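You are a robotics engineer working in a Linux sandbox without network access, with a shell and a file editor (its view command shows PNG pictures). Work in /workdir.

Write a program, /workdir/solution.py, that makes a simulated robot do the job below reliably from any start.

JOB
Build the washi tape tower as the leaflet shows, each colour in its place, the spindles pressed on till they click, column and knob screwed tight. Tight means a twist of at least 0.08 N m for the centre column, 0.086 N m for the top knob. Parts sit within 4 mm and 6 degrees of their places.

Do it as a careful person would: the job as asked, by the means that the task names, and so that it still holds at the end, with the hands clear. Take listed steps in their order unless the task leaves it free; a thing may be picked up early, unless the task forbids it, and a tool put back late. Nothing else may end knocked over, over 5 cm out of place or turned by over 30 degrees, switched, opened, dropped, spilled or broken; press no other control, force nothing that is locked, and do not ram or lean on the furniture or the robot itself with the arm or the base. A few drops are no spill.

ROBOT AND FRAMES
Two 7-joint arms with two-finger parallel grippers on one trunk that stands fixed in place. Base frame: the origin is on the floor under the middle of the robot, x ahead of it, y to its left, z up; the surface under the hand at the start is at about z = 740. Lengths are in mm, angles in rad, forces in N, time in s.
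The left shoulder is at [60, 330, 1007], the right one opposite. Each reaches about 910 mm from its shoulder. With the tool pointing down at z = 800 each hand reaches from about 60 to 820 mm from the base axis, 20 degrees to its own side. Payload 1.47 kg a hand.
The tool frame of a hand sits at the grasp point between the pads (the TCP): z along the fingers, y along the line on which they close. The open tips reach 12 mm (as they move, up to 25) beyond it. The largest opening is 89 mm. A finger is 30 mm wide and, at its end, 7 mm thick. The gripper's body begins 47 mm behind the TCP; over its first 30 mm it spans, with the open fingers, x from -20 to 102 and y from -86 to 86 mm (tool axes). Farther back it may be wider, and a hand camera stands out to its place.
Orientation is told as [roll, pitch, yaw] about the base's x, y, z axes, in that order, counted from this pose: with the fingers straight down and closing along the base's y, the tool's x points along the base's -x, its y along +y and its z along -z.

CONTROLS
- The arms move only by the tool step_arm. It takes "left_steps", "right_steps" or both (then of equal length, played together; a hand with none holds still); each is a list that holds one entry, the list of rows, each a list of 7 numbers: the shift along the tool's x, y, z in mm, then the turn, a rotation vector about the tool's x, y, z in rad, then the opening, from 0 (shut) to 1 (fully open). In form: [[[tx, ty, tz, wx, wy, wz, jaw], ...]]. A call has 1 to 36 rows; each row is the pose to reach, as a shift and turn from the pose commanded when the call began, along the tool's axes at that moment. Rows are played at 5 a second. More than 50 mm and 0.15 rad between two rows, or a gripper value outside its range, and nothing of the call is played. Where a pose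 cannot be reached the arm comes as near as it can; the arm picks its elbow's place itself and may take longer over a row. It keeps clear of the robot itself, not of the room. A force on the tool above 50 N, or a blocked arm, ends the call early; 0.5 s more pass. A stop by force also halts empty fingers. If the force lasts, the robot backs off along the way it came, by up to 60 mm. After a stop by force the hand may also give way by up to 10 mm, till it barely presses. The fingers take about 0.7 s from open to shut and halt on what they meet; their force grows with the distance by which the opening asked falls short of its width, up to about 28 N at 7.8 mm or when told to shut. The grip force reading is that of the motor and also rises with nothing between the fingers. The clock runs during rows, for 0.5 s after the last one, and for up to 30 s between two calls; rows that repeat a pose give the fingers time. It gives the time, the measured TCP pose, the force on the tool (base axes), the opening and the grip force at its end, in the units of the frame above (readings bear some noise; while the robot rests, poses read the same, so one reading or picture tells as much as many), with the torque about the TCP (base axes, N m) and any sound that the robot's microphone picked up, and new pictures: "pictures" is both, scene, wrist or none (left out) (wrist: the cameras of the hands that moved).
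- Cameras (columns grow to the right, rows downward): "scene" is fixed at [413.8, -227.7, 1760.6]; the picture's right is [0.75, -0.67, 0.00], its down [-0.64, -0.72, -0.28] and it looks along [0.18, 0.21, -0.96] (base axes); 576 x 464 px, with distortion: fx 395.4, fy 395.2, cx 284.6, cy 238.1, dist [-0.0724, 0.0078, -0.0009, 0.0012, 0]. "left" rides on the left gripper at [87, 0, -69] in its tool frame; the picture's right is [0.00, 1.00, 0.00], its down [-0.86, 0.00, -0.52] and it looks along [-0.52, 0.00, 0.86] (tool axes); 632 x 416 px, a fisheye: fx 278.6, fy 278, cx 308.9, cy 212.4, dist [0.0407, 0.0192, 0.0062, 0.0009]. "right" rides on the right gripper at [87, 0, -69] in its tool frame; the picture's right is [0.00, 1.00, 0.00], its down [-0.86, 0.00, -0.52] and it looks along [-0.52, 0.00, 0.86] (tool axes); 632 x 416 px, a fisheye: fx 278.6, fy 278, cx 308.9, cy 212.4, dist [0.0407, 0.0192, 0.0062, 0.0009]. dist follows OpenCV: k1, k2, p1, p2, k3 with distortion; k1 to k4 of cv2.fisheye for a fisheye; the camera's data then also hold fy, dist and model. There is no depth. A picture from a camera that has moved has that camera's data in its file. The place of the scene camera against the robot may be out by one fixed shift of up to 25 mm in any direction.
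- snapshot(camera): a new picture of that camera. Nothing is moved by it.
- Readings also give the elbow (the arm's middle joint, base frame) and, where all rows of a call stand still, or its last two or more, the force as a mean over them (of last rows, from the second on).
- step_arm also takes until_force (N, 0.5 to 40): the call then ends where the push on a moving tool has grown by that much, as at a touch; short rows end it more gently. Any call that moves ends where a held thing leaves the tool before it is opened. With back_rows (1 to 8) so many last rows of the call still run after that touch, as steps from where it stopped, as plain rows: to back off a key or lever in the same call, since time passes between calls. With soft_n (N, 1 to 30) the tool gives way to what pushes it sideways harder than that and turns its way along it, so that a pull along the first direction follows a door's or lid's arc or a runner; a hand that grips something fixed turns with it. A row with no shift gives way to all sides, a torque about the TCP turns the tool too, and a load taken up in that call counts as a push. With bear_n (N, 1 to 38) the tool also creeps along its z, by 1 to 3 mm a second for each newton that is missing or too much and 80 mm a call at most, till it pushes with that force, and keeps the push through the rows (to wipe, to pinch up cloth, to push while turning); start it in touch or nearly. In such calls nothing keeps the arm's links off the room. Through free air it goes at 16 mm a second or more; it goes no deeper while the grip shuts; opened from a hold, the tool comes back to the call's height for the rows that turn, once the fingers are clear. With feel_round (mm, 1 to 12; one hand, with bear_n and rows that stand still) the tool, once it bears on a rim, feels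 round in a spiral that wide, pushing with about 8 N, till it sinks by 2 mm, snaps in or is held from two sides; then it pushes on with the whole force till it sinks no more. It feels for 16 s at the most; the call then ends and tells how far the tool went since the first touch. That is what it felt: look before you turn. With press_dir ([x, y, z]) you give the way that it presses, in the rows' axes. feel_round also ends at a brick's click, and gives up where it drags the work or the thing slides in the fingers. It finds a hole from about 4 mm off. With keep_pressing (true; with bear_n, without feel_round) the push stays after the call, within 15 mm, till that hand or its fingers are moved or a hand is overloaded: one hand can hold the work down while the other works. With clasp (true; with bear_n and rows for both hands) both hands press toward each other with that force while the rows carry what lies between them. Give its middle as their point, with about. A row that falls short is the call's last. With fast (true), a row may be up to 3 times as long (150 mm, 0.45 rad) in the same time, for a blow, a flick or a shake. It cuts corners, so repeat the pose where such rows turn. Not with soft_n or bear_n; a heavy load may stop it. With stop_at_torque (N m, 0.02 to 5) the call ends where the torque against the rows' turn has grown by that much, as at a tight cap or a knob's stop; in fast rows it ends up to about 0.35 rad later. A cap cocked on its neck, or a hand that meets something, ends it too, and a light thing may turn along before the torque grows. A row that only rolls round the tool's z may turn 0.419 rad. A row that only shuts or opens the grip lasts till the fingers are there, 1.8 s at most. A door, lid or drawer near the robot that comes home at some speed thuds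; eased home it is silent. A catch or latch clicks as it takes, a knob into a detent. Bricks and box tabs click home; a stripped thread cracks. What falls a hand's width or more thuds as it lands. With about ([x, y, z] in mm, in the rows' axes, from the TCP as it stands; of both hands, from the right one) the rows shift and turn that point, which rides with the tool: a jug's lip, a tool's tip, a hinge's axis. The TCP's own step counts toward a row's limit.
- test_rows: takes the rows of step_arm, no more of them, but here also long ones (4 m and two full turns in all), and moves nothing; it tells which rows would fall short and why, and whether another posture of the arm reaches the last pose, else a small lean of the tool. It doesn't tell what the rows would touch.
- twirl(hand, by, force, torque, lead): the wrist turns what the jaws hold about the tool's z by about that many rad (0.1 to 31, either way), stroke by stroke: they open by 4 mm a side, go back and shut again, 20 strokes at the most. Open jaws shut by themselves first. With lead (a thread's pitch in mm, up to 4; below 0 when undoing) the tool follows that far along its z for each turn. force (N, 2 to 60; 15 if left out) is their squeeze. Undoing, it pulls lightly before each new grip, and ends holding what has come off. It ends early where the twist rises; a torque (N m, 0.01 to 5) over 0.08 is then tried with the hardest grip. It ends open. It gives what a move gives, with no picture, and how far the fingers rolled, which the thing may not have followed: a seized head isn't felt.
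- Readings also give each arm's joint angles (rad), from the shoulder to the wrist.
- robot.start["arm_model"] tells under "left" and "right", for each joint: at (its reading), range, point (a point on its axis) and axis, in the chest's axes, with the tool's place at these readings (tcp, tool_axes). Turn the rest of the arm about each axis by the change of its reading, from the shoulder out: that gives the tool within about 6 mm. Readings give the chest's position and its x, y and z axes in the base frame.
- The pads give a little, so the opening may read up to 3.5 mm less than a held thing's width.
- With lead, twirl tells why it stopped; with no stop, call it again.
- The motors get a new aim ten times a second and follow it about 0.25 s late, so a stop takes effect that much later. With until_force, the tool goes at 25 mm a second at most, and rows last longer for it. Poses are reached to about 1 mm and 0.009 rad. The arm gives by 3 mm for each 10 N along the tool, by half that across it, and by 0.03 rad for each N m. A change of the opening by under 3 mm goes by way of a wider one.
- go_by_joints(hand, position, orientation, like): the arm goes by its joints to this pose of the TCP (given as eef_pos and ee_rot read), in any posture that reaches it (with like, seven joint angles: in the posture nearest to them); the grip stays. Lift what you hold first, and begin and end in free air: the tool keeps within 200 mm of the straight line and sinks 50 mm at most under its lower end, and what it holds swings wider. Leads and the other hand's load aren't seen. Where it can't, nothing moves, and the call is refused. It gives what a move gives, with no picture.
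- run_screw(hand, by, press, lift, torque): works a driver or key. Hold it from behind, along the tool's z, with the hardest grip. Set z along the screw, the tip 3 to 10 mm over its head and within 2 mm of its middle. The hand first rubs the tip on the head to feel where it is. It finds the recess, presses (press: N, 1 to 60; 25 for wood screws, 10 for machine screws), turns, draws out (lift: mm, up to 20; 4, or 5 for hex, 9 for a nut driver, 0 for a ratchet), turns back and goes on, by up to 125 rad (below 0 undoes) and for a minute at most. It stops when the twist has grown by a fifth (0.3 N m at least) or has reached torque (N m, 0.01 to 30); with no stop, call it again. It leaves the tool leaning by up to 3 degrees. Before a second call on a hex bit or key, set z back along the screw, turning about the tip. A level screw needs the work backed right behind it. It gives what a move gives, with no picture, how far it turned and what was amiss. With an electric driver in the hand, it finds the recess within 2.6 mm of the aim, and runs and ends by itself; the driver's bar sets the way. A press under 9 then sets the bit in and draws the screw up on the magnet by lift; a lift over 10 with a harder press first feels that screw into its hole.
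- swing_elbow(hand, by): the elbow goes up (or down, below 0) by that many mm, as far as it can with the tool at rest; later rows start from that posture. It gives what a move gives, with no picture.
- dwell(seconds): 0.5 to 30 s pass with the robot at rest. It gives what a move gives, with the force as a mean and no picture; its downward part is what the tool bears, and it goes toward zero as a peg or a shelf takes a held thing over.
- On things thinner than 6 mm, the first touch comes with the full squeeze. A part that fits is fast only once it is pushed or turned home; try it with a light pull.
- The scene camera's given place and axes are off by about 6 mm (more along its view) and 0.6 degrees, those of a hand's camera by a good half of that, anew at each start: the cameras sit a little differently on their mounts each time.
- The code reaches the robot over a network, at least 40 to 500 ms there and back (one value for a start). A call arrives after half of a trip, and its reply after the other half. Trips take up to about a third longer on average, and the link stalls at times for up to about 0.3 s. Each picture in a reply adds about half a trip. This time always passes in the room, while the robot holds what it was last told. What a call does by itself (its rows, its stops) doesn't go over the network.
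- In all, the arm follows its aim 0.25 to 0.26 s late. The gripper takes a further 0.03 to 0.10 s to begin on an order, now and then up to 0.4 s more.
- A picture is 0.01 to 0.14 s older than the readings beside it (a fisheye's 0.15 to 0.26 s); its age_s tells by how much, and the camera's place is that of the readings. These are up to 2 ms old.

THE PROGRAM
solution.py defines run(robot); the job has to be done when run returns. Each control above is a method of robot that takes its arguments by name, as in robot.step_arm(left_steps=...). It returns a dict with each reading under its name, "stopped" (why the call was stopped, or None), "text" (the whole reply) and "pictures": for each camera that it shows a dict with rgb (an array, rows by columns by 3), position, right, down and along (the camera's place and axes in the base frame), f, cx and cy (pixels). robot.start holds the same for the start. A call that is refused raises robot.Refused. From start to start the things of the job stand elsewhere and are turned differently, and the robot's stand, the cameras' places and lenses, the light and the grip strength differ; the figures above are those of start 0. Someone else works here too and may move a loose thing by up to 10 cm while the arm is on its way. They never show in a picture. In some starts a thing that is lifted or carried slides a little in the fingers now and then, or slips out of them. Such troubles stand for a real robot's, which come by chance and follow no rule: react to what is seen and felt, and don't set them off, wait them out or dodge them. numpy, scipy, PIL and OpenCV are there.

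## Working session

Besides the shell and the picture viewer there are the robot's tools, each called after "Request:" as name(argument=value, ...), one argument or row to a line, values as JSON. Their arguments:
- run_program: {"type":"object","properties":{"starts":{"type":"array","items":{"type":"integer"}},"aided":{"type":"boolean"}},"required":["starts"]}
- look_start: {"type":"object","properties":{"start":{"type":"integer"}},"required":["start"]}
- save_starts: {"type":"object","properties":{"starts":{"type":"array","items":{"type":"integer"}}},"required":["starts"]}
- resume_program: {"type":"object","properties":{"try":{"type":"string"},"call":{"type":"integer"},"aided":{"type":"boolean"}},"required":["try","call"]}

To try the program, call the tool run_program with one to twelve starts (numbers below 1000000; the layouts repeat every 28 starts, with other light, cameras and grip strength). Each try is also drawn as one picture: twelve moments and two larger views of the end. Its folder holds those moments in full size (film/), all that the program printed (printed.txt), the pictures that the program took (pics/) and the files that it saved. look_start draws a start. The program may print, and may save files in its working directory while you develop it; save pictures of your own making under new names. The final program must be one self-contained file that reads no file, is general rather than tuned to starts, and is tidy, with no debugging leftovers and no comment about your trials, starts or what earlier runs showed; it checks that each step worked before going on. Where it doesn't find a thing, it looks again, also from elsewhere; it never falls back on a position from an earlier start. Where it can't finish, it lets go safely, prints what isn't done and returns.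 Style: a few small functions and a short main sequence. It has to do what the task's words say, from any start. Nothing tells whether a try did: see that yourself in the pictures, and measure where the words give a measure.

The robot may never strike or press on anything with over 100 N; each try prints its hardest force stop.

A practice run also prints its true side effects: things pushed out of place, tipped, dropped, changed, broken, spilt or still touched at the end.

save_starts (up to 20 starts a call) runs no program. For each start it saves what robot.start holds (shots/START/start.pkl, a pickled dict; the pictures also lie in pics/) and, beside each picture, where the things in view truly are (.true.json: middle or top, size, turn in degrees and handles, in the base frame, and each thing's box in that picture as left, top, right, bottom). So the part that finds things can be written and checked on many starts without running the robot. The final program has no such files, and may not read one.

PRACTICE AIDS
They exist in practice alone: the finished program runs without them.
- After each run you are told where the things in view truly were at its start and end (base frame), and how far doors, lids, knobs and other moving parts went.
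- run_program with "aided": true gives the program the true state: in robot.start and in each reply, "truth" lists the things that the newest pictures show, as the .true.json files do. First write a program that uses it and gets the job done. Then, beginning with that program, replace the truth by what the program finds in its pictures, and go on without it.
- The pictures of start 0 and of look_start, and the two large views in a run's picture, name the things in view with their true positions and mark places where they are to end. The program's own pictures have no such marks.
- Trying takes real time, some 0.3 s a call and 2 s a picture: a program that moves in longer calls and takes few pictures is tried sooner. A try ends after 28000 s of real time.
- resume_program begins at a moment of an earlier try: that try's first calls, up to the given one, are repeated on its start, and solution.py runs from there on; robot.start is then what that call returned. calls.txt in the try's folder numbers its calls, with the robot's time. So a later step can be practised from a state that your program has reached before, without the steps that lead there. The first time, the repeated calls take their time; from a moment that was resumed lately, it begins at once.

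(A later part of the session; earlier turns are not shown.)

```bash
cd /workdir && ls && wc -l src/*.py dbg.py
```

```text
build.sh
cam.py
collect.py
data.py
dbg.py
dev.py
exp.py
fk.py
lib.py
lib_base.py
pics
runs
sheet.py
shots
solution.py
src
start0
t_bw.py
t_calib.py
t_col.py
t_dbg.py
t_dims.py
t_dims2.py
t_find.py
t_find2.py
t_ground.py
t_knob.py
t_lens.py
t_lens2.py
t_mos.py
t_ov.py
t_plan.py
t_pv.py
t_slope.py
view
zoom.py
   10 src/00_head.py
   50 src/10_geometry.py
  121 src/15_shapes.py
  160 src/20_hand.py
  116 src/30_view.py
   85 src/40_find.py
  130 src/45_parts.py
  162 src/50_bench.py
  152 src/60_plan.py
  164 src/70_act.py
   30 src/80_main.py
   87 dbg.py
 1267 total
```

```bash
cd /workdir && cat src/00_head.py src/10_geometry.py src/15_shapes.py src/20_hand.py
```

```text
"""Builds the washi tape tower with two arms, guided by the hand cameras and by touch."""
import contextlib
import functools
import itertools

import cv2
import numpy as np
from scipy import ndimage
from scipy.spatial.transform import Rotation

# ---------------------------------------------------------------- geometry

UP = np.array([0.0, 0.0, 1.0])
POINTING_DOWN = np.diag([-1.0, 1.0, -1.0])


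def pose(position=(0, 0, 0), axes=np.eye(3)):
    matrix = np.eye(4)
    matrix[:3, :3], matrix[:3, 3] = axes, position
    return matrix


def turn(vector):
    return Rotation.from_rotvec(vector).as_matrix()


def turn_between(a, b):
    """Rotation vector of the shortest turn from direction a to direction b."""
    normal = np.cross(a, b)
    size = np.linalg.norm(normal)
    return normal / size * np.arctan2(size, a @ b) if size > 1e-9 else np.array([np.pi * (a @ b < 0), 0, 0])


def rotation_vector(axes):
    return Rotation.from_matrix(axes).as_rotvec()


def shifted(matrix, by):
    return pose(matrix[:3, 3] + by, matrix[:3, :3])


def apply(matrix, points):
    return np.asarray(points) @ matrix[:3, :3].T + matrix[:3, 3]


def heading(angle):
    return np.stack([np.cos(angle), np.sin(angle), np.zeros_like(angle)], -1)


def wrap(angle, period=2 * np.pi):
    return (angle + period / 2) % period - period / 2


def unit(vectors):
    return vectors / np.maximum(np.linalg.norm(vectors, axis=-1, keepdims=True), 1e-9)


def tilt_of(matrix):
    return np.arccos(np.clip(matrix[2, 2], -1, 1))

# ---------------------------------------------------------------- shapes

THIRDS = np.arange(3) * 2 * np.pi / 3
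PEG_CIRCLE = 50.0


def ring(count):
    return heading(np.arange(count) * 2 * np.pi / count)


def subdivided(corners, spacing):
    corners = np.asarray(corners, float)
    pieces = [np.linspace(a, b, int(np.linalg.norm(b - a) / spacing) + 1, endpoint=False)
              for a, b in zip(corners, corners[1:])]
    return np.vstack(pieces + [corners[-1:]])


class Shape:
    """A profile of (radius, height) corners swept round the z axis, or round three arms.

    Edges are rows of (point, direction, normal of one face, normal of the other face, length, sharpness).
    Marks are circles (x, y, height, radius) that show on an upper face.
    """

    def __init__(self, name, profile, around=36, arms=0.0, marks=(), crease=0.5):
        self.name, (self.radius, self.height) = name, np.max(profile, axis=0)
        self.arms, self.crease, self.middle = arms, crease, UP * self.height / 2
        self.section = np.zeros((400, 400), np.uint8)
        cv2.fillPoly(self.section, [np.int32(np.multiply(profile, 4))], 1)
        self.section = cv2.erode(self.section, np.ones((5, 5), np.uint8))
        self.section[:2] = 0
        spine, outward = self.three_arms() if arms else (np.zeros((around, 3)), ring(around))
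        steps = subdivided(profile, 4.0)
        grid = spine + steps[:, None, :1] * outward + steps[:, None, 1:] * UP
        rise, sweep = np.diff(grid, axis=0), np.roll(grid, -1, axis=1) - grid
        along = np.broadcast_to(np.cross(UP, outward), rise.shape)
        normals = unit(np.cross(along, rise))
        self.skin, self.normals = (grid[:-1] + rise / 2).reshape(-1, 3), normals.reshape(-1, 3)
        self.corners = grid.reshape(-1, 3)
        self.edges = np.vstack([
            self.edge_rows(grid[1:-1], along[1:], normals[:-1], normals[1:], sweep[1:-1]),
            self.edge_rows(grid[:-1] + rise / 2, rise, normals, np.roll(normals, -1, axis=1), rise * (not arms))]
            + [self.mark(*mark) for mark in marks])

    def three_arms(self):
        side = np.linspace(0.6 * self.radius, self.arms, 12)
        spine = np.r_[side, [self.arms] * 11, side[::-1]]
        angle = np.r_[[-1] * 11, np.linspace(-1, 1, 13), [1] * 11] * np.pi / 2
        return (np.vstack([spine[:, None] * heading(arm) for arm in THIRDS]),
                np.vstack([heading(arm + angle) for arm in THIRDS]))

    def edge_rows(self, point, direction, first, second, span):
        rows = np.concatenate([point, unit(direction), first, second, np.linalg.norm(span, axis=-1, keepdims=True),
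                               np.sum(first * second, -1, keepdims=True) < self.crease], -1).reshape(-1, 14)
        return rows[rows[:, 12] > 0.1]

    def mark(self, x, y, height, radius):
        outward = ring(int(12 + radius))
        rows = self.edge_rows([x, y, height] + radius * outward, np.cross(UP, outward), 0 * outward + UP,
                              0 * outward + UP, outward * radius * 2 * np.pi / len(outward))
        rows[:, 13] = 1
        return rows

    def contains(self, points):
        x, y, z = np.moveaxis(points, -1, 0)
        radius = np.hypot(x, y)
        if self.arms:
            angle = wrap(np.arctan2(y, x), THIRDS[1])
            radius = np.hypot(np.maximum(radius * np.cos(angle) - self.arms, 0), radius * np.sin(angle))
        return self.section[np.clip(4 * z, 0, 399).astype(int), np.minimum(4 * radius, 399).astype(int)] > 0

    def outline(self, eye):
        """The edges that face an eye at this place."""
        sight = eye - self.edges[:, :3]
        first, second = (np.einsum("ij,ij->i", sight, self.edges[:, k:k + 3]) > 0 for k in (6, 9))
        return self.edges[(first != second) | (first & (self.edges[:, 13] > 0))]


BASE_HEIGHT = 24.0
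BASE = Shape("base", [(70, 6), (81.8, 6), (81.8, 22.5), (80.7, BASE_HEIGHT), (0, BASE_HEIGHT)], around=120,
             marks=[(*PEG_CIRCLE * heading(angle)[:2], BASE_HEIGHT, 25.8) for angle in THIRDS])
PEG = Shape("peg", [(3.8, 0), (3.8, 10), (2.3, 12), (0, 12)], around=16)
COLUMN = Shape("column", [(0, 0), (11, 0), (11, 3), (9, 10), (9, 56.2), (3, 56.2), (3, 82.6), (0, 82.6)], around=24)
SPINDLE = Shape("spindle", [(0, 0), (14, 0), (14, 52), (11.5, 56), (4.4, 56), (4.4, 65.5), (3.3, 67.3), (0, 67.3)])
ROLL = Shape("roll", [(15.3, 7), (15.3, 0), (21.6, 0), (21.6, 15), (15.3, 15), (15.3, 7)])
CROWN = Shape("crown", [(0, 0), (13, 0), (13, 9.2), (0, 9.2)], arms=PEG_CIRCLE,
              marks=[(0, 0, 9.2, 3.5)] + [(*PEG_CIRCLE * heading(angle)[:2], 9.2, 5) for angle in THIRDS])
COLLAR = Shape("collar", [(3.3, 4), (3.3, 0), (11.9, 0), (11.9, 9.2), (3.3, 9.2), (3.3, 4)])
KNOB = Shape("knob", [(0, 12), (3.3, 12), (3.3, 0), (10, 0), (10, 6), (14.8, 9), (14.8, 22.5), (12, 26), (0, 26)], crease=0.8)


def unhidden(points, eye, pieces):
    """Which points no piece (shape, pose) hides from the eye."""
    sight = unit(eye - points)[:, None] * (np.arange(1.3, 8.5, 0.3) ** 2)[:, None] + points[:, None]
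    return ~np.any([shape.contains(apply(np.linalg.inv(place), sight)).any(axis=1) for shape, place in pieces], 0)


def box_points(xs, ys, zs, spacing):
    axes = [np.linspace(a, b, int(abs(b - a) / spacing) + 2) for a, b in (xs, ys, zs)]
    grid = np.stack(np.meshgrid(*axes, indexing="ij"), -1)
    shell = np.ones(grid.shape[:3], bool)
    shell[1:-1, 1:-1, 1:-1] = False
    return grid[shell]


def fingertip(opening):
    """How far the tips reach beyond the TCP at this opening."""
    return np.sqrt(55.0 ** 2 - (opening / 2 - 9) ** 2) - 29.9


def finger_points(opening, spacing):
    pad, tip = opening / 2, fingertip(opening)
    boxes = [((-15, 15), (pad, pad + 7), (tip - 10, tip)), ((-16, 16), (pad, pad + 14), (tip - 45, tip - 10)),
             ((-17, 17), (pad, pad + 27), (tip - 58, tip - 45)), ((-20, 20), (pad / 2, pad + 41), (-80, tip - 58))]
    points = np.vstack([box_points(*box, spacing) for box in boxes])
    return np.vstack([points, points * [1, -1, 1]])


GRIPPER_BODY = np.vstack([box_points((-30, 30), (-52, 52), (-80, -47), 8), box_points((-57, 42), (-52, 52), (-150, -78), 12),
                          box_points((72, 99), (-18, 18), (-100, -66), 8), box_points((42, 116), (-20, 20), (-150, -88), 12),
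                          box_points((-55, 55), (-55, 55), (-310, -150), 30)])

# ---------------------------------------------------------------- arms

FULL_OPENING = 88.9
UPPER_ARM, FOREARM, FOREARM_DROOP, WRIST_BACK, WRIST_SIDE = 298.0, 351.0, 0.22, 246.8, 76.0
PARKING = np.array([350.0, 370.0, 990.0])
ROW_SHIFT, ROW_TURN, MOST_ROWS = 45.0, 0.14, 36


class Setback(Exception):
    """A step did not go as it should; the message tells how."""


class Hand:
    """One arm: moves to absolute tool poses and keeps its latest readings."""

    def __init__(self, robot, side):
        self.robot, self.side = robot, side
        self.sign = 1 if side == "left" else -1
        self.shoulder = np.add(robot.start["chest position"], robot.start["arm_model"][side]["point"][0])
        self.opening, self.load, self.white = FULL_OPENING, None, None
        self.read(robot.start)
        lens = robot.start["pictures"][side]
        axes = Rotation.from_matrix(np.column_stack([lens["right"], lens["down"], lens["along"]])).as_matrix()
        self.mount = np.linalg.inv(self.pose) @ pose(lens["position"], axes)

    def read(self, reply, aim=None):
        """Take over a reply. The commanded pose is not reported, so it is tracked and drawn to the readings."""
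        axes = Rotation.from_euler("xyz", reply[self.side + "_ee_rot"]).as_matrix() @ POINTING_DOWN
        self.pose = pose(reply[self.side + "_eef_pos"], axes)
        self.width = reply[self.side + "_width"]
        self.joints = reply[self.side + "_joint angles"]
        self.reply = reply
        self.arrived = aim is not None and not reply["stopped"] and np.allclose(self.pose, aim, atol=4) \
            and np.allclose(axes, aim[:3, :3], atol=0.04)
        self.aim = shifted(self.pose, 0.6 * (aim - self.pose)[:3, 3]) if self.arrived else self.pose
        return reply

    def azimuth(self, position):
        return np.arctan2(position[1] - self.shoulder[1], position[0] - self.shoulder[0])

    def compose(self, position, lean, spin):
        """Tool pose from a lean (rotation vector) and a spin; at spin 0 the camera is on the far side."""
        return pose(position, turn(lean) @ turn(UP * (self.azimuth(position) + np.pi + spin)) @ POINTING_DOWN)

    def split(self, tool):
        lean = turn_between(-UP, tool[:3, 2])
        side = turn(-lean) @ tool[:3, 0]
        return tool[:3, 3], lean, wrap(np.arctan2(side[1], side[0]) - self.azimuth(tool[:3, 3]))

    def reaching_out(self, position, lean=0.0, spin=0.0):
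        return self.compose(position, lean * heading(self.azimuth(position) - np.pi / 2), spin)

    def slack(self, tool):
        """How much farther the arm could stretch at this tool pose."""
        to_shoulder = self.shoulder - (tool[:3, 3] - WRIST_BACK * tool[:3, 2])
        along = to_shoulder @ tool[:3, 2]
        return UPPER_ARM + FOREARM - np.hypot(along, np.sqrt(to_shoulder @ to_shoulder - along ** 2) - WRIST_SIDE)

    def path(self, goals, stride):
        """Rows of poses through the goals, spinning the way that stays within the last joint's range."""
        position, lean, spin = self.split(self.aim)
        joint = self.sign * self.joints[6]
        last = np.r_[position, lean, joint + wrap(spin - joint)]
        for goal in goals:
            position, lean, spin = self.split(goal)
            same_side = abs(wrap(spin - last[6])) < 0.3
            end = np.r_[position, lean, last[6] + wrap(spin - last[6]) if same_side else spin]
            change = end - last
            swing = np.linalg.norm(change[3:6]) + abs(change[6] + self.azimuth(end) - self.azimuth(last))
            count = int(max(np.linalg.norm(change[:3]) / stride, 1.15 * swing / ROW_TURN)) + 1
            for share in np.arange(1, count + 1) / count:
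                point = last + share * change
                drift = (1 - share) * self.azimuth(last) + share * self.azimuth(end) - self.azimuth(point)
                yield self.compose(point[:3], point[3:6], point[6] + drift)
            last = end

    def move(self, *goals, opening=None, stride=ROW_SHIFT, rest=0, picture=False, **options):
        """Pass through the goals (none: stay). Tells whether the last one was reached."""
        self.opening = self.opening if opening is None else min(opening, FULL_OPENING)
        todo = list(self.path(goals or [self.aim], stride))
        todo += [todo[-1]] * (4 if picture else rest)
        while todo:
            rows, back = [], np.linalg.inv(self.aim)
            while todo and len(rows) < MOST_ROWS and (not rows or np.linalg.norm(rows[-1][3:6]) < 2.9):
                aim = todo.pop(0)
                step = back @ aim
                rows.append([*map(float, np.r_[step[:3, 3], rotation_vector(step[:3, :3])]),
                             float(self.opening / FULL_OPENING)])
            self.read(self.robot.step_arm(**{self.side + "_steps": [rows]}, **options,
                                          pictures="wrist" if picture and not todo else "none"), aim)
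            if not self.arrived:
                break
        return self.arrived


    def settle(self, goal, point):
        """Go to a pose, and make up for what the joints' coarse steps leave over at a point of the tool's frame."""
        self.move(goal)
        for _ in range(3):
            miss = (apply(goal, point) - apply(self.pose, point)) * [1, 1, 0]
            if self.arrived and np.linalg.norm(miss) > 0.45:
                self.move(shifted(self.aim, 0.7 * miss))
        return self.arrived

    def spin_to(self, spin):
        """Straighten up and spin in place. Going by the joints also brings a drifted elbow back upright."""
        position, lean, now = self.split(self.aim)
        outward = max(lean @ heading(self.azimuth(position) - np.pi / 2), 0)
        if np.linalg.norm(lean) - outward > 0.05:
            self.move(self.reaching_out(position, outward, now))
        goal = self.raised(self.reaching_out(position, outward, spin), 0)
        angles = Rotation.from_matrix(goal[:3, :3] @ POINTING_DOWN).as_euler("xyz")
        posture = np.array([-self.sign * self.azimuth(position), 0.2, 0, 1.8, 0, 1.0, self.sign * spin])
        with contextlib.suppress(self.robot.Refused):
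            self.read(self.robot.go_by_joints(hand=self.side, position=goal[:3, 3].tolist(), orientation=angles.tolist(),
                                              like=posture.tolist()), goal)

    def raised(self, tool, height):
        """The pose at this height above a tool pose, drawn in as far as the arm's length asks."""
        tool = shifted(tool, UP * max(height - tool[2, 3], 0))
        return shifted(tool, 1.3 * min(self.slack(tool) - 3, 0) * heading(self.azimuth(tool[:3, 3])))

    def travel(self, goal, height, **options):
        """Rise to this height, spin, and cross over to the point above the goal."""
        if self.aim[2, 3] < height - 3:
            self.move(self.raised(self.aim, height))
        spin = self.split(goal)[2]
        if abs(spin - self.split(self.aim)[2]) > 0.6 or abs(self.joints[2]) > 0.3:
            self.spin_to(spin)
        if not self.move(self.raised(goal, height), **options):
            raise Setback(f"the {self.side} hand did not get across")

    def look(self, goal=None, height=0.0, **options):
        """Travel above the goal (none: stay) and take a picture."""
        if goal is None:
            self.move(picture=True)
        else:
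            self.travel(goal, height, picture=True, **options)
        return View(self.reply["pictures"][self.side], self)

    def park(self):
        self.travel(self.reaching_out(PARKING * [1, self.sign, 1]), 930)

    def wrist_at(self, tool):
        """With the elbow up: about how far the wrist bends down at a tool pose, and the last joint's angle."""
        line = tool[:3, 3] - WRIST_BACK * tool[:3, 2] - self.shoulder
        length, hinge = np.linalg.norm(line) - 0.9 * WRIST_SIDE, unit(np.array([-line[1], line[0], 0]))
        droop = FOREARM_DROOP + np.arccos(min((length ** 2 + FOREARM ** 2 - UPPER_ARM ** 2) / (2 * length * FOREARM), 1))
        forearm = turn(droop * hinge) @ unit(line)
        return np.cross(hinge, forearm) @ tool[:3, 2], np.arctan2(forearm @ tool[:3, 1], forearm @ tool[:3, 0])

    def can_reach(self, tool):
        """Whether the arm gets to this pose and above it, clear of its joints' limits and of the other, parked hand."""
        ends = tool[:3, 3] - np.outer([0, WRIST_BACK], tool[:3, 2]) - PARKING * [1, -self.sign, 1]
        if (tool[2, 2] > -0.63 or self.slack(tool) < 8 or self.slack(shifted(tool, UP * (905 - tool[2, 3]))) < 4
                or np.hypot(ends[:, 0], ends[:, 1]).min() < 270):
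            return False
        (bend, roll), spin = self.wrist_at(tool), self.split(tool)[2]
        return bend > 0.15 and abs(spin) < 2.7 and abs(spin + wrap(roll - spin)) < 2.65
```

```bash
cd /workdir && cat src/30_view.py src/40_find.py src/45_parts.py
```

```text
# ---------------------------------------------------------------- pictures

def sample(image, pixels):
    pixels = np.float32(pixels)
    flat = pixels.reshape(-1, pixels.shape[-2], 2)
    return cv2.remap(image, flat, None, cv2.INTER_LINEAR).reshape(*pixels.shape[:-1], -1)


def nudge(change):
    return pose(change[:3], turn(change[3:6]))


class View:
    """One picture of a hand camera, with the pose and the opening of that hand."""

    def __init__(self, picture, hand):
        self.lens, self.hand, self.tool, self.opening = picture, hand, hand.pose, hand.width
        self.rgb = cv2.GaussianBlur(np.float32(picture["rgb"]), (0, 0), 0.6)
        self.set_mount(hand.mount)
        self.mask_gripper()

    def set_mount(self, mount):
        self.camera = self.tool @ mount
        self.eye = self.camera[:3, 3]

    def pixels(self, points):
        local = (points - self.eye) @ self.camera[:3, :3]
        side = np.hypot(local[..., 0], local[..., 1]) + 1e-9
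        angle = np.arctan2(side, local[..., 2])
        scale = angle * np.polyval([*self.lens["dist"][::-1], 1], angle ** 2) / side
        return local[..., :2] * scale[..., None] * [self.lens["f"], self.lens["fy"]] + [self.lens["cx"], self.lens["cy"]]

    def mask_gripper(self):
        """For each pixel, how far the camera sees before its own gripper is in the way."""
        height, width = self.rgb.shape[:2]
        depth = np.full((height, width), 5000, np.float32)
        points = apply(self.tool, finger_points(self.opening, 1.2))
        u, v = np.rint(self.pixels(points)).astype(int).T
        inside = (u >= 0) & (u < width) & (v >= 0) & (v < height)
        np.minimum.at(depth, (v[inside], u[inside]), np.linalg.norm(points - self.eye, axis=1)[inside])
        v, u = np.ogrid[:height, :width]
        depth[(np.hypot(u - self.lens["cx"], v - self.lens["cy"]) > 1.1 * self.lens["f"]) | (v > 0.9 * height) | (v < 2)] = 0
        self.free = cv2.erode(depth, np.ones((7, 7), np.uint8))

    def sees(self, points):
        return np.linalg.norm(points - self.eye, axis=-1) < sample(self.free, self.pixels(points))[..., 0]

    def colours(self, points):
        return sample(self.rgb, self.pixels(points)) / self.hand.white

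    def outline(self, pieces, hiders=()):
        """Visible edges of the pieces (shape, pose), as points, directions and lengths."""
        found = []
        for shape, place in pieces:
            edges = shape.outline(apply(np.linalg.inv(place), self.eye))
            found.append(np.column_stack([apply(place, edges[:, :3]), edges[:, 3:6] @ place[:3, :3].T, edges[:, 12]]))
        found = np.vstack(found)
        found = found[self.sees(found[:, :3]) & unhidden(found[:, :3], self.eye, [*pieces, *hiders])]
        return found[:, :3], found[:, 3:6], found[:, 6]

    def match(self, points, directions, reach):
        """The picture's edge next to each model edge: its pixel, its normal (per unit of reach) and its contrast."""
        start = self.pixels(points)
        normal = unit(self.pixels(points + 0.2 * directions) - start)[:, ::-1] * [1, -1]
        zoom = max(1.0, 0.8 * self.lens["f"] / np.linalg.norm(points[0] - self.eye))
        steps = np.arange(-int(2 * reach * zoom) - 2, int(2 * reach * zoom) + 3) / 2
        line = sample(self.rgb, start[:, None] + steps[:, None] * normal[:, None])
        slope = np.linalg.norm(line[:, 2:] - line[:, :-2], axis=2)
        before, here, after = slope[:, :-2], slope[:, 1:-1], slope[:, 2:]
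        contrast = here / (line[:, 2:-2].mean(axis=2) + 25) * (here >= before) * (here > after)
        best = np.arange(len(points)), np.argmax(np.minimum(contrast, 0.25) / (1 + (steps[2:-2] / steps[-3]) ** 2), axis=1)
        fraction = (after - before)[best] / np.maximum(2 * (2 * here - before - after)[best], 1e-6)
        offset = steps[2:-2][best[1]] + 0.5 * np.clip(fraction, -1, 1)
        return start + offset[:, None] * normal, normal / zoom, contrast[best]


def align(pieces, views, motion, spread, reaches=(4, 3, 2, 2), hiders=()):
    """Find the change that lays the pieces' edges on those in the pictures.

    motion(change) gives the pieces' displacement, and spread how large each entry of the change may be.
    Returns the change, the share of the outline that the pictures bear out, and that outline's length.
    """
    change = np.zeros(len(spread))
    for reach in reaches:
        matches, now = [], motion(change)
        for view in views:
            points, directions, lengths = view.outline([(shape, now @ place) for shape, place in pieces], hiders)
            if len(points) > 8:
                pixel, normal, contrast = view.match(points, directions, reach)
                matches.append((view, apply(np.linalg.inv(now), points), pixel, normal, contrast, lengths))
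        if not matches:
            return change, 0.0, 0.0

        def misfit(trial):
            moved = motion(trial)
            return np.concatenate([np.sum((view.pixels(apply(moved, points)) - pixel) * normal, axis=1)
                                   for view, points, pixel, normal, _, _ in matches])

        contrast, length = (np.concatenate([match[k] for match in matches]) for k in (4, 5))
        strength, error, step = np.minimum(contrast / 0.12, 1), misfit(change), np.zeros(len(spread))
        slopes = np.column_stack([misfit(change + 1e-3 * row) - error for row in np.diag(spread)]) * 1e3
        for _ in range(4):
            weight = strength / (1 + ((error + slopes @ step) / (0.3 * reach)) ** 2) ** 2
            step = -np.linalg.solve(slopes.T @ (weight[:, None] * slopes) + np.eye(len(spread)),
                                    slopes.T @ (weight * error) + change / spread)
        change = change + step * spread
    support = np.average(strength * np.exp(-((error + slopes @ step) / 0.8) ** 2), weights=length)
    return change, support, length.sum()


def refined(shape, place, views, spread, axes=np.eye(3), **options):
    """The pose of one shape that fits the pictures, as align rates it; it shifts along and turns about these axes."""
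    frame = pose(apply(place, shape.middle), axes)
    back = np.linalg.inv(frame)
    change, *rating = align([(shape, place)], views, lambda change: frame @ nudge(change) @ back, spread, **options)
    return frame @ nudge(change) @ back @ place, *rating
# ---------------------------------------------------------------- finding things

COLOURS = {
    "light wood": (0.66, 0.57, 0.43), "dark wood": (0.36, 0.28, 0.22), "brass": (0.78, 0.63, 0.26),
    "purple": (0.56, 0.40, 0.76), "green": (0.38, 0.66, 0.44), "red": (0.84, 0.35, 0.35),
    "pink": (0.93, 0.67, 0.81), "white": (1.0, 1.0, 1.0), "orange": (0.93, 0.62, 0.36),
    "black": (0.30, 0.30, 0.31), "blue": (0.36, 0.51, 0.82), "yellow": (0.98, 0.90, 0.46), "mat": (0.54, 0.59, 0.62)}
TABLE_TOP, MAT_TOP, LEAFLET_SLOPE, LEAFLET_WIDTH = 740.0, 749.0, np.radians(60.4), 420.0
CELL, LAYERS = 2.0, np.array([4.0, 8.0, 14.0, 22.0, 36.0, 50.0])


def likeness(colours, name):
    """How well white-balanced colours (0 to 1) fit a named one; shade and pallor count less than hue."""
    level, wanted = colours.mean(axis=-1) + 1e-3, np.array(COLOURS[name], np.float32)
    tint, wanted_tint = colours / level[..., None] - 1, wanted / wanted.mean() - 1
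    strength = np.linalg.norm(wanted_tint)
    along = tint @ unit(wanted_tint)
    across = np.sum(tint ** 2, axis=-1) - along ** 2
    shade = np.log(level / wanted.mean())
    shade = 4 * np.maximum(-shade, 0) if name == "white" else (shade / 0.4) ** 2
    return np.exp(-0.5 * (across / (0.05 + 0.08 * strength) ** 2 + shade
                          + ((along - strength) / (0.05 + 0.3 * strength)) ** 2))


def cells_of(low, high, height=0.0):
    x, y = np.meshgrid(np.arange(low[0], high[0], CELL), np.arange(low[1], high[1], CELL), indexing="ij")
    return np.stack([x, y, np.full_like(x, height)], -1)


def table_white(views):
    """The table's colour in these pictures: the brightest fifth of the work area."""
    cells = cells_of((300, -480), (800, 480), TABLE_TOP)[::4, ::4]
    seen = [sample(view.rgb, view.pixels(cells))[view.sees(cells)] for view in views]
    return np.median([np.median(rgb[rgb.sum(1) >= np.percentile(rgb.sum(1), 80)], axis=0) for rgb in seen], axis=0)


def votes(views, cells, names):
    """For each colour, the share of the pictures that show it at each of these points."""
    total, count = np.zeros((len(names), *cells.shape[:-1]), np.float32), 0.2
    for view in views:
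        pixels, seen = np.float32(view.pixels(cells)), view.sees(cells)
        count = count + seen
        for share, name in zip(total, names):
            share += seen * sample(likeness(np.float32(view.rgb / view.hand.white), name), pixels)[..., 0]
    return dict(zip(names, total / np.float32(count)))


def find_mat(views):
    """The near right and the far left corner of the mat."""
    cells = cells_of((300, -600), (950, 600), MAT_TOP)
    mat = votes(views, cells, ["mat"])["mat"] > 0.5
    rows, columns = (np.flatnonzero(share > 0.45 * share.max()) for share in (mat.mean(1), mat.mean(0)))
    return cells[rows[0], columns[0], :2] - 1, cells[rows[-1], columns[-1], :2] + 1


def find_leaflet(views, mat):
    """The pose of the middle of the leaflet's foot: where the pictures agree best on its print."""
    rise = np.array([np.cos(LEAFLET_SLOPE), 0, np.sin(LEAFLET_SLOPE)])
    sheet = np.arange(10, 110, 3.0)[:, None, None] * rise + np.arange(-360, 361, 3.0)[:, None] * np.array([0, 1, 0])

    def agreement(place):
        points = apply(place, sheet)
        prints = [view.colours(points).mean(axis=2) for view in views]
        prints = [(grey - cv2.blur(grey, (5, 5))) * view.sees(points) for grey, view in zip(prints, views)]
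        return np.mean(np.sum(prints, 0) ** 2 - np.sum(np.square(prints), 0), axis=0)

    place = pose((mat[1][0] + 48, (mat[0][1] + mat[1][1]) / 2, TABLE_TOP))
    for gaps, angles in ((np.arange(-48, 49, 4), np.arange(-4, 5) * 0.03), (np.arange(-2, 3), np.arange(-2, 3) * 0.008)):
        place = max((place @ pose((gap, 0, 0), turn(UP * angle)) for gap in gaps for angle in angles),
                    key=lambda place: agreement(place).sum())
    printed = ndimage.uniform_filter1d(np.sqrt(np.maximum(agreement(place), 0)), int(LEAFLET_WIDTH / 3) - 5, mode="constant")
    return place @ pose((0, sheet[0, np.argmax(printed), 1], 0))


def find_base(views):
    """The pose of the base, with its x axis towards the green disc."""
    cells = cells_of((350, -400), (900, 400), MAT_TOP + BASE_HEIGHT)
    discs = [cv2.GaussianBlur(share, (0, 0), 7) for share in votes(views, cells, ["green", "purple", "red"]).values()]
    best, found = 0.3, None
    for angle in np.radians(np.arange(0, 360, 3)):
        offsets = np.rint(-PEG_CIRCLE / CELL * heading(angle + THIRDS)[:, :2]).astype(int)
        score = np.cbrt(np.prod([np.roll(disc, offset, (0, 1)) for disc, offset in zip(discs, offsets)], axis=0))
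        if score.max() > best:
            best, found = score.max(), pose(cells.reshape(-1, 3)[score.argmax()] - UP * BASE_HEIGHT, turn(UP * angle))
    return found
# ---------------------------------------------------------------- loose parts

def leaning(tilt, count):
    return [turn(UP * angle) @ turn([0, tilt, 0]) for angle in np.arange(count) * 2 * np.pi / count]


ATTITUDES = {
    COLUMN: [np.eye(3)] + leaning(np.pi / 2, 24), SPINDLE: [np.eye(3)] + leaning(np.pi / 2, 24),
    ROLL: [np.eye(3)] + leaning(0.3, 4) + leaning(np.pi / 2, 12)[:6],
    COLLAR: [np.eye(3)] + leaning(0.45, 4) + leaning(np.pi / 2, 8)[:4],
    CROWN: [turn(UP * angle) for angle in np.arange(20) * THIRDS[1] / 20],
    KNOB: [np.eye(3), turn([0, np.pi, 0])] + leaning(0.6, 4) + leaning(np.pi / 2, 8) + leaning(2.3, 6)}


class Part:
    """A shape of some colour at a pose; for a part that was found, how well and in which views."""

    def __init__(self, shape, colour, place, quality=1.0, views=()):
        self.shape, self.colour, self.place, self.quality, self.views = shape, colour, place, quality, views

    def moved(self, by):
        return Part(self.shape, self.colour, by @ self.place)

    @property
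    def name(self):
        return f"{self.colour} roll" if self.shape is ROLL else self.shape.name

    @property
    def piece(self):
        return self.shape, self.place

    @property
    def middle(self):
        return apply(self.place, self.shape.middle)

    @property
    def kind(self):
        return self.shape, self.colour

    def overlaps(self, other):
        return any(a.shape.contains(apply(np.linalg.inv(a.place) @ b.place, b.shape.skin)).mean() > 0.06
                   for a, b in ((self, other), (other, self))) or np.linalg.norm(self.middle - other.middle) < 17


def resting(shape, axes, point):
    """The pose of a shape in this attitude with its middle over a point of the ground."""
    lowest = ((shape.corners - shape.middle) @ axes[2]).min()
    return pose(point - UP * lowest - axes @ shape.middle, axes)


def stencil(shape, axes, pale):
    """Weights for the layers of colour votes: positive inside the shape, negative close around it.

    Of a part as pale as the table only the top stands out."""
    half = np.ceil((np.linalg.norm(shape.corners - shape.middle, axis=1).max() + 8) / CELL) * CELL
    cells = cells_of((-half, -half), (half + 1, half + 1)) + LAYERS[:, None, None, None] * UP
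    inside = shape.contains(apply(np.linalg.inv(resting(shape, axes, np.zeros(3))), cells))
    inside &= cells[..., 2] > 10 * pale
    near, far = (ndimage.binary_dilation(inside, np.ones((1, 3, 3)), steps) for steps in (2 - pale, 4 - pale))
    around = far & ~near
    return np.float32(inside / inside.sum() - around / around.sum())


def guesses(shape, colour, shares, ground, count):
    """Lists of likely poses for each of the places where the colour votes look most like the shape."""
    attitudes = ATTITUDES[shape]
    scores = np.array([sum(cv2.filter2D(share, -1, layer) for share, layer in zip(shares, weights) if layer.any())
                       for weights in (stencil(shape, axes, colour == "white") for axes in attitudes)])
    best = scores.max(axis=0) * np.isfinite(ground[..., 2])
    peaks = np.argwhere((best == ndimage.maximum_filter(best, 13)) & (best > max(0.08, 0.3 * best.max())))
    for row, column in sorted(peaks, key=lambda peak: -best[tuple(peak)])[:count]:
        window = np.s_[max(row - 3, 0):row + 4, max(column - 3, 0):column + 4]
        local, cells = scores[:, window[0], window[1]].reshape(len(scores), -1), ground[window].reshape(-1, 3)
        likely = np.argsort(-local.max(axis=1))[:len(scores) if shape is KNOB else 5]
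        tries = [(likely[0] if shape is CROWN else 0, height) for height in np.unique(cells[np.isfinite(cells[:, 2]), 2])]
        tries += [(k, ground[row, column, 2]) for k in likely]
        yield [resting(shape, attitudes[k], np.r_[cells[local[k].argmax(), :2], height]) for k, height in dict.fromkeys(tries)]


def colour_fit(shape, colour, place, views):
    """How well the visible surface of a shape at this pose has this colour."""
    coloured = (np.hypot(*shape.skin[:, :2].T) > {ROLL: 18, COLUMN: 5}.get(shape, 0))
    points, normals = apply(place, shape.skin[coloured]), shape.normals[coloured] @ place[:3, :3].T
    total, weight = 0.0, 1e-6
    for view in views:
        facing = np.maximum(np.sum(unit(view.eye - points) * normals, axis=1), 0) * view.sees(points)
        total, weight = total + facing @ likeness(view.colours(points), colour), weight + facing.sum()
    return total / weight


def best_views(views, point, count=3):
    around = point + np.vstack([25 * ring(6), [0, 0, 0]])
    return sorted((view for view in views if view.sees(around).mean() > 0.5),
                  key=lambda view: np.linalg.norm(view.eye - point) / view.sees(around).mean() ** 2)[:count]


def fitted(shape, colour, places, views):
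    """The part that results from the best of these first guesses; standing level counts as most likely."""
    views = best_views(views, apply(places[0], shape.middle))

    def attempt(place, free, reaches):
        spread = [3, 3, 2, 0.15, 0.15, 0.15] if free else [3, 3, 0.1, 1e-4, 1e-4, 0.15]
        place, support, length = refined(shape, place, views, spread, reaches=reaches)
        likely = np.sqrt(colour_fit(shape, colour, place, views))
        return (support - 0.25) * length * likely, place, support * likely

    def best(starts, free, reaches):
        return sorted((attempt(place, free, reaches) for place in starts), key=lambda found: -found[0])

    standing = [place for place in places if tilt_of(place) < 0.01][:2]
    level = best([shifted(place, by) for place in standing for by in [0 * UP, *5 * ring(4)]], False, (6, 4, 2, 2))[0]
    rough = best([level[1], *places[1:]], True, (5, 3, 2))
    free = best([found[1] for found in rough[:3]], True, (3, 2, 2))[0]
    return Part(shape, colour, *(level if level[0] > 0.88 * free[0] else free)[1:], views)


def find_parts(views, kinds, ground, known=(), least=0.26):
    """Look for parts of these kinds (shape, colour) that rest on the ground, apart from the known ones."""
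    shares = votes(views, np.nan_to_num(ground, nan=TABLE_TOP) + LAYERS[:, None, None, None] * UP, list({kind[1] for kind in kinds}))
    found, ground = [], ground.copy()
    for shape, colour in sorted(dict.fromkeys(kinds), key=lambda kind: (kind[1] in ("white", "black"), -kind[0].radius - kind[0].height)):
        wanted = kinds.count((shape, colour))
        for part in [*known, *found]:
            ground[np.linalg.norm((ground - part.middle)[..., :2], axis=-1) < 20, 2] = np.nan
        candidates = [fitted(shape, colour, places, views) for places in guesses(shape, colour, shares[colour], ground, wanted + 3)]
        for part in sorted(candidates, key=lambda part: -part.quality):
            if wanted and part.quality > least and not any(map(part.overlaps, [*known, *found])):
                found.append(part)
                wanted -= 1
    return found
```

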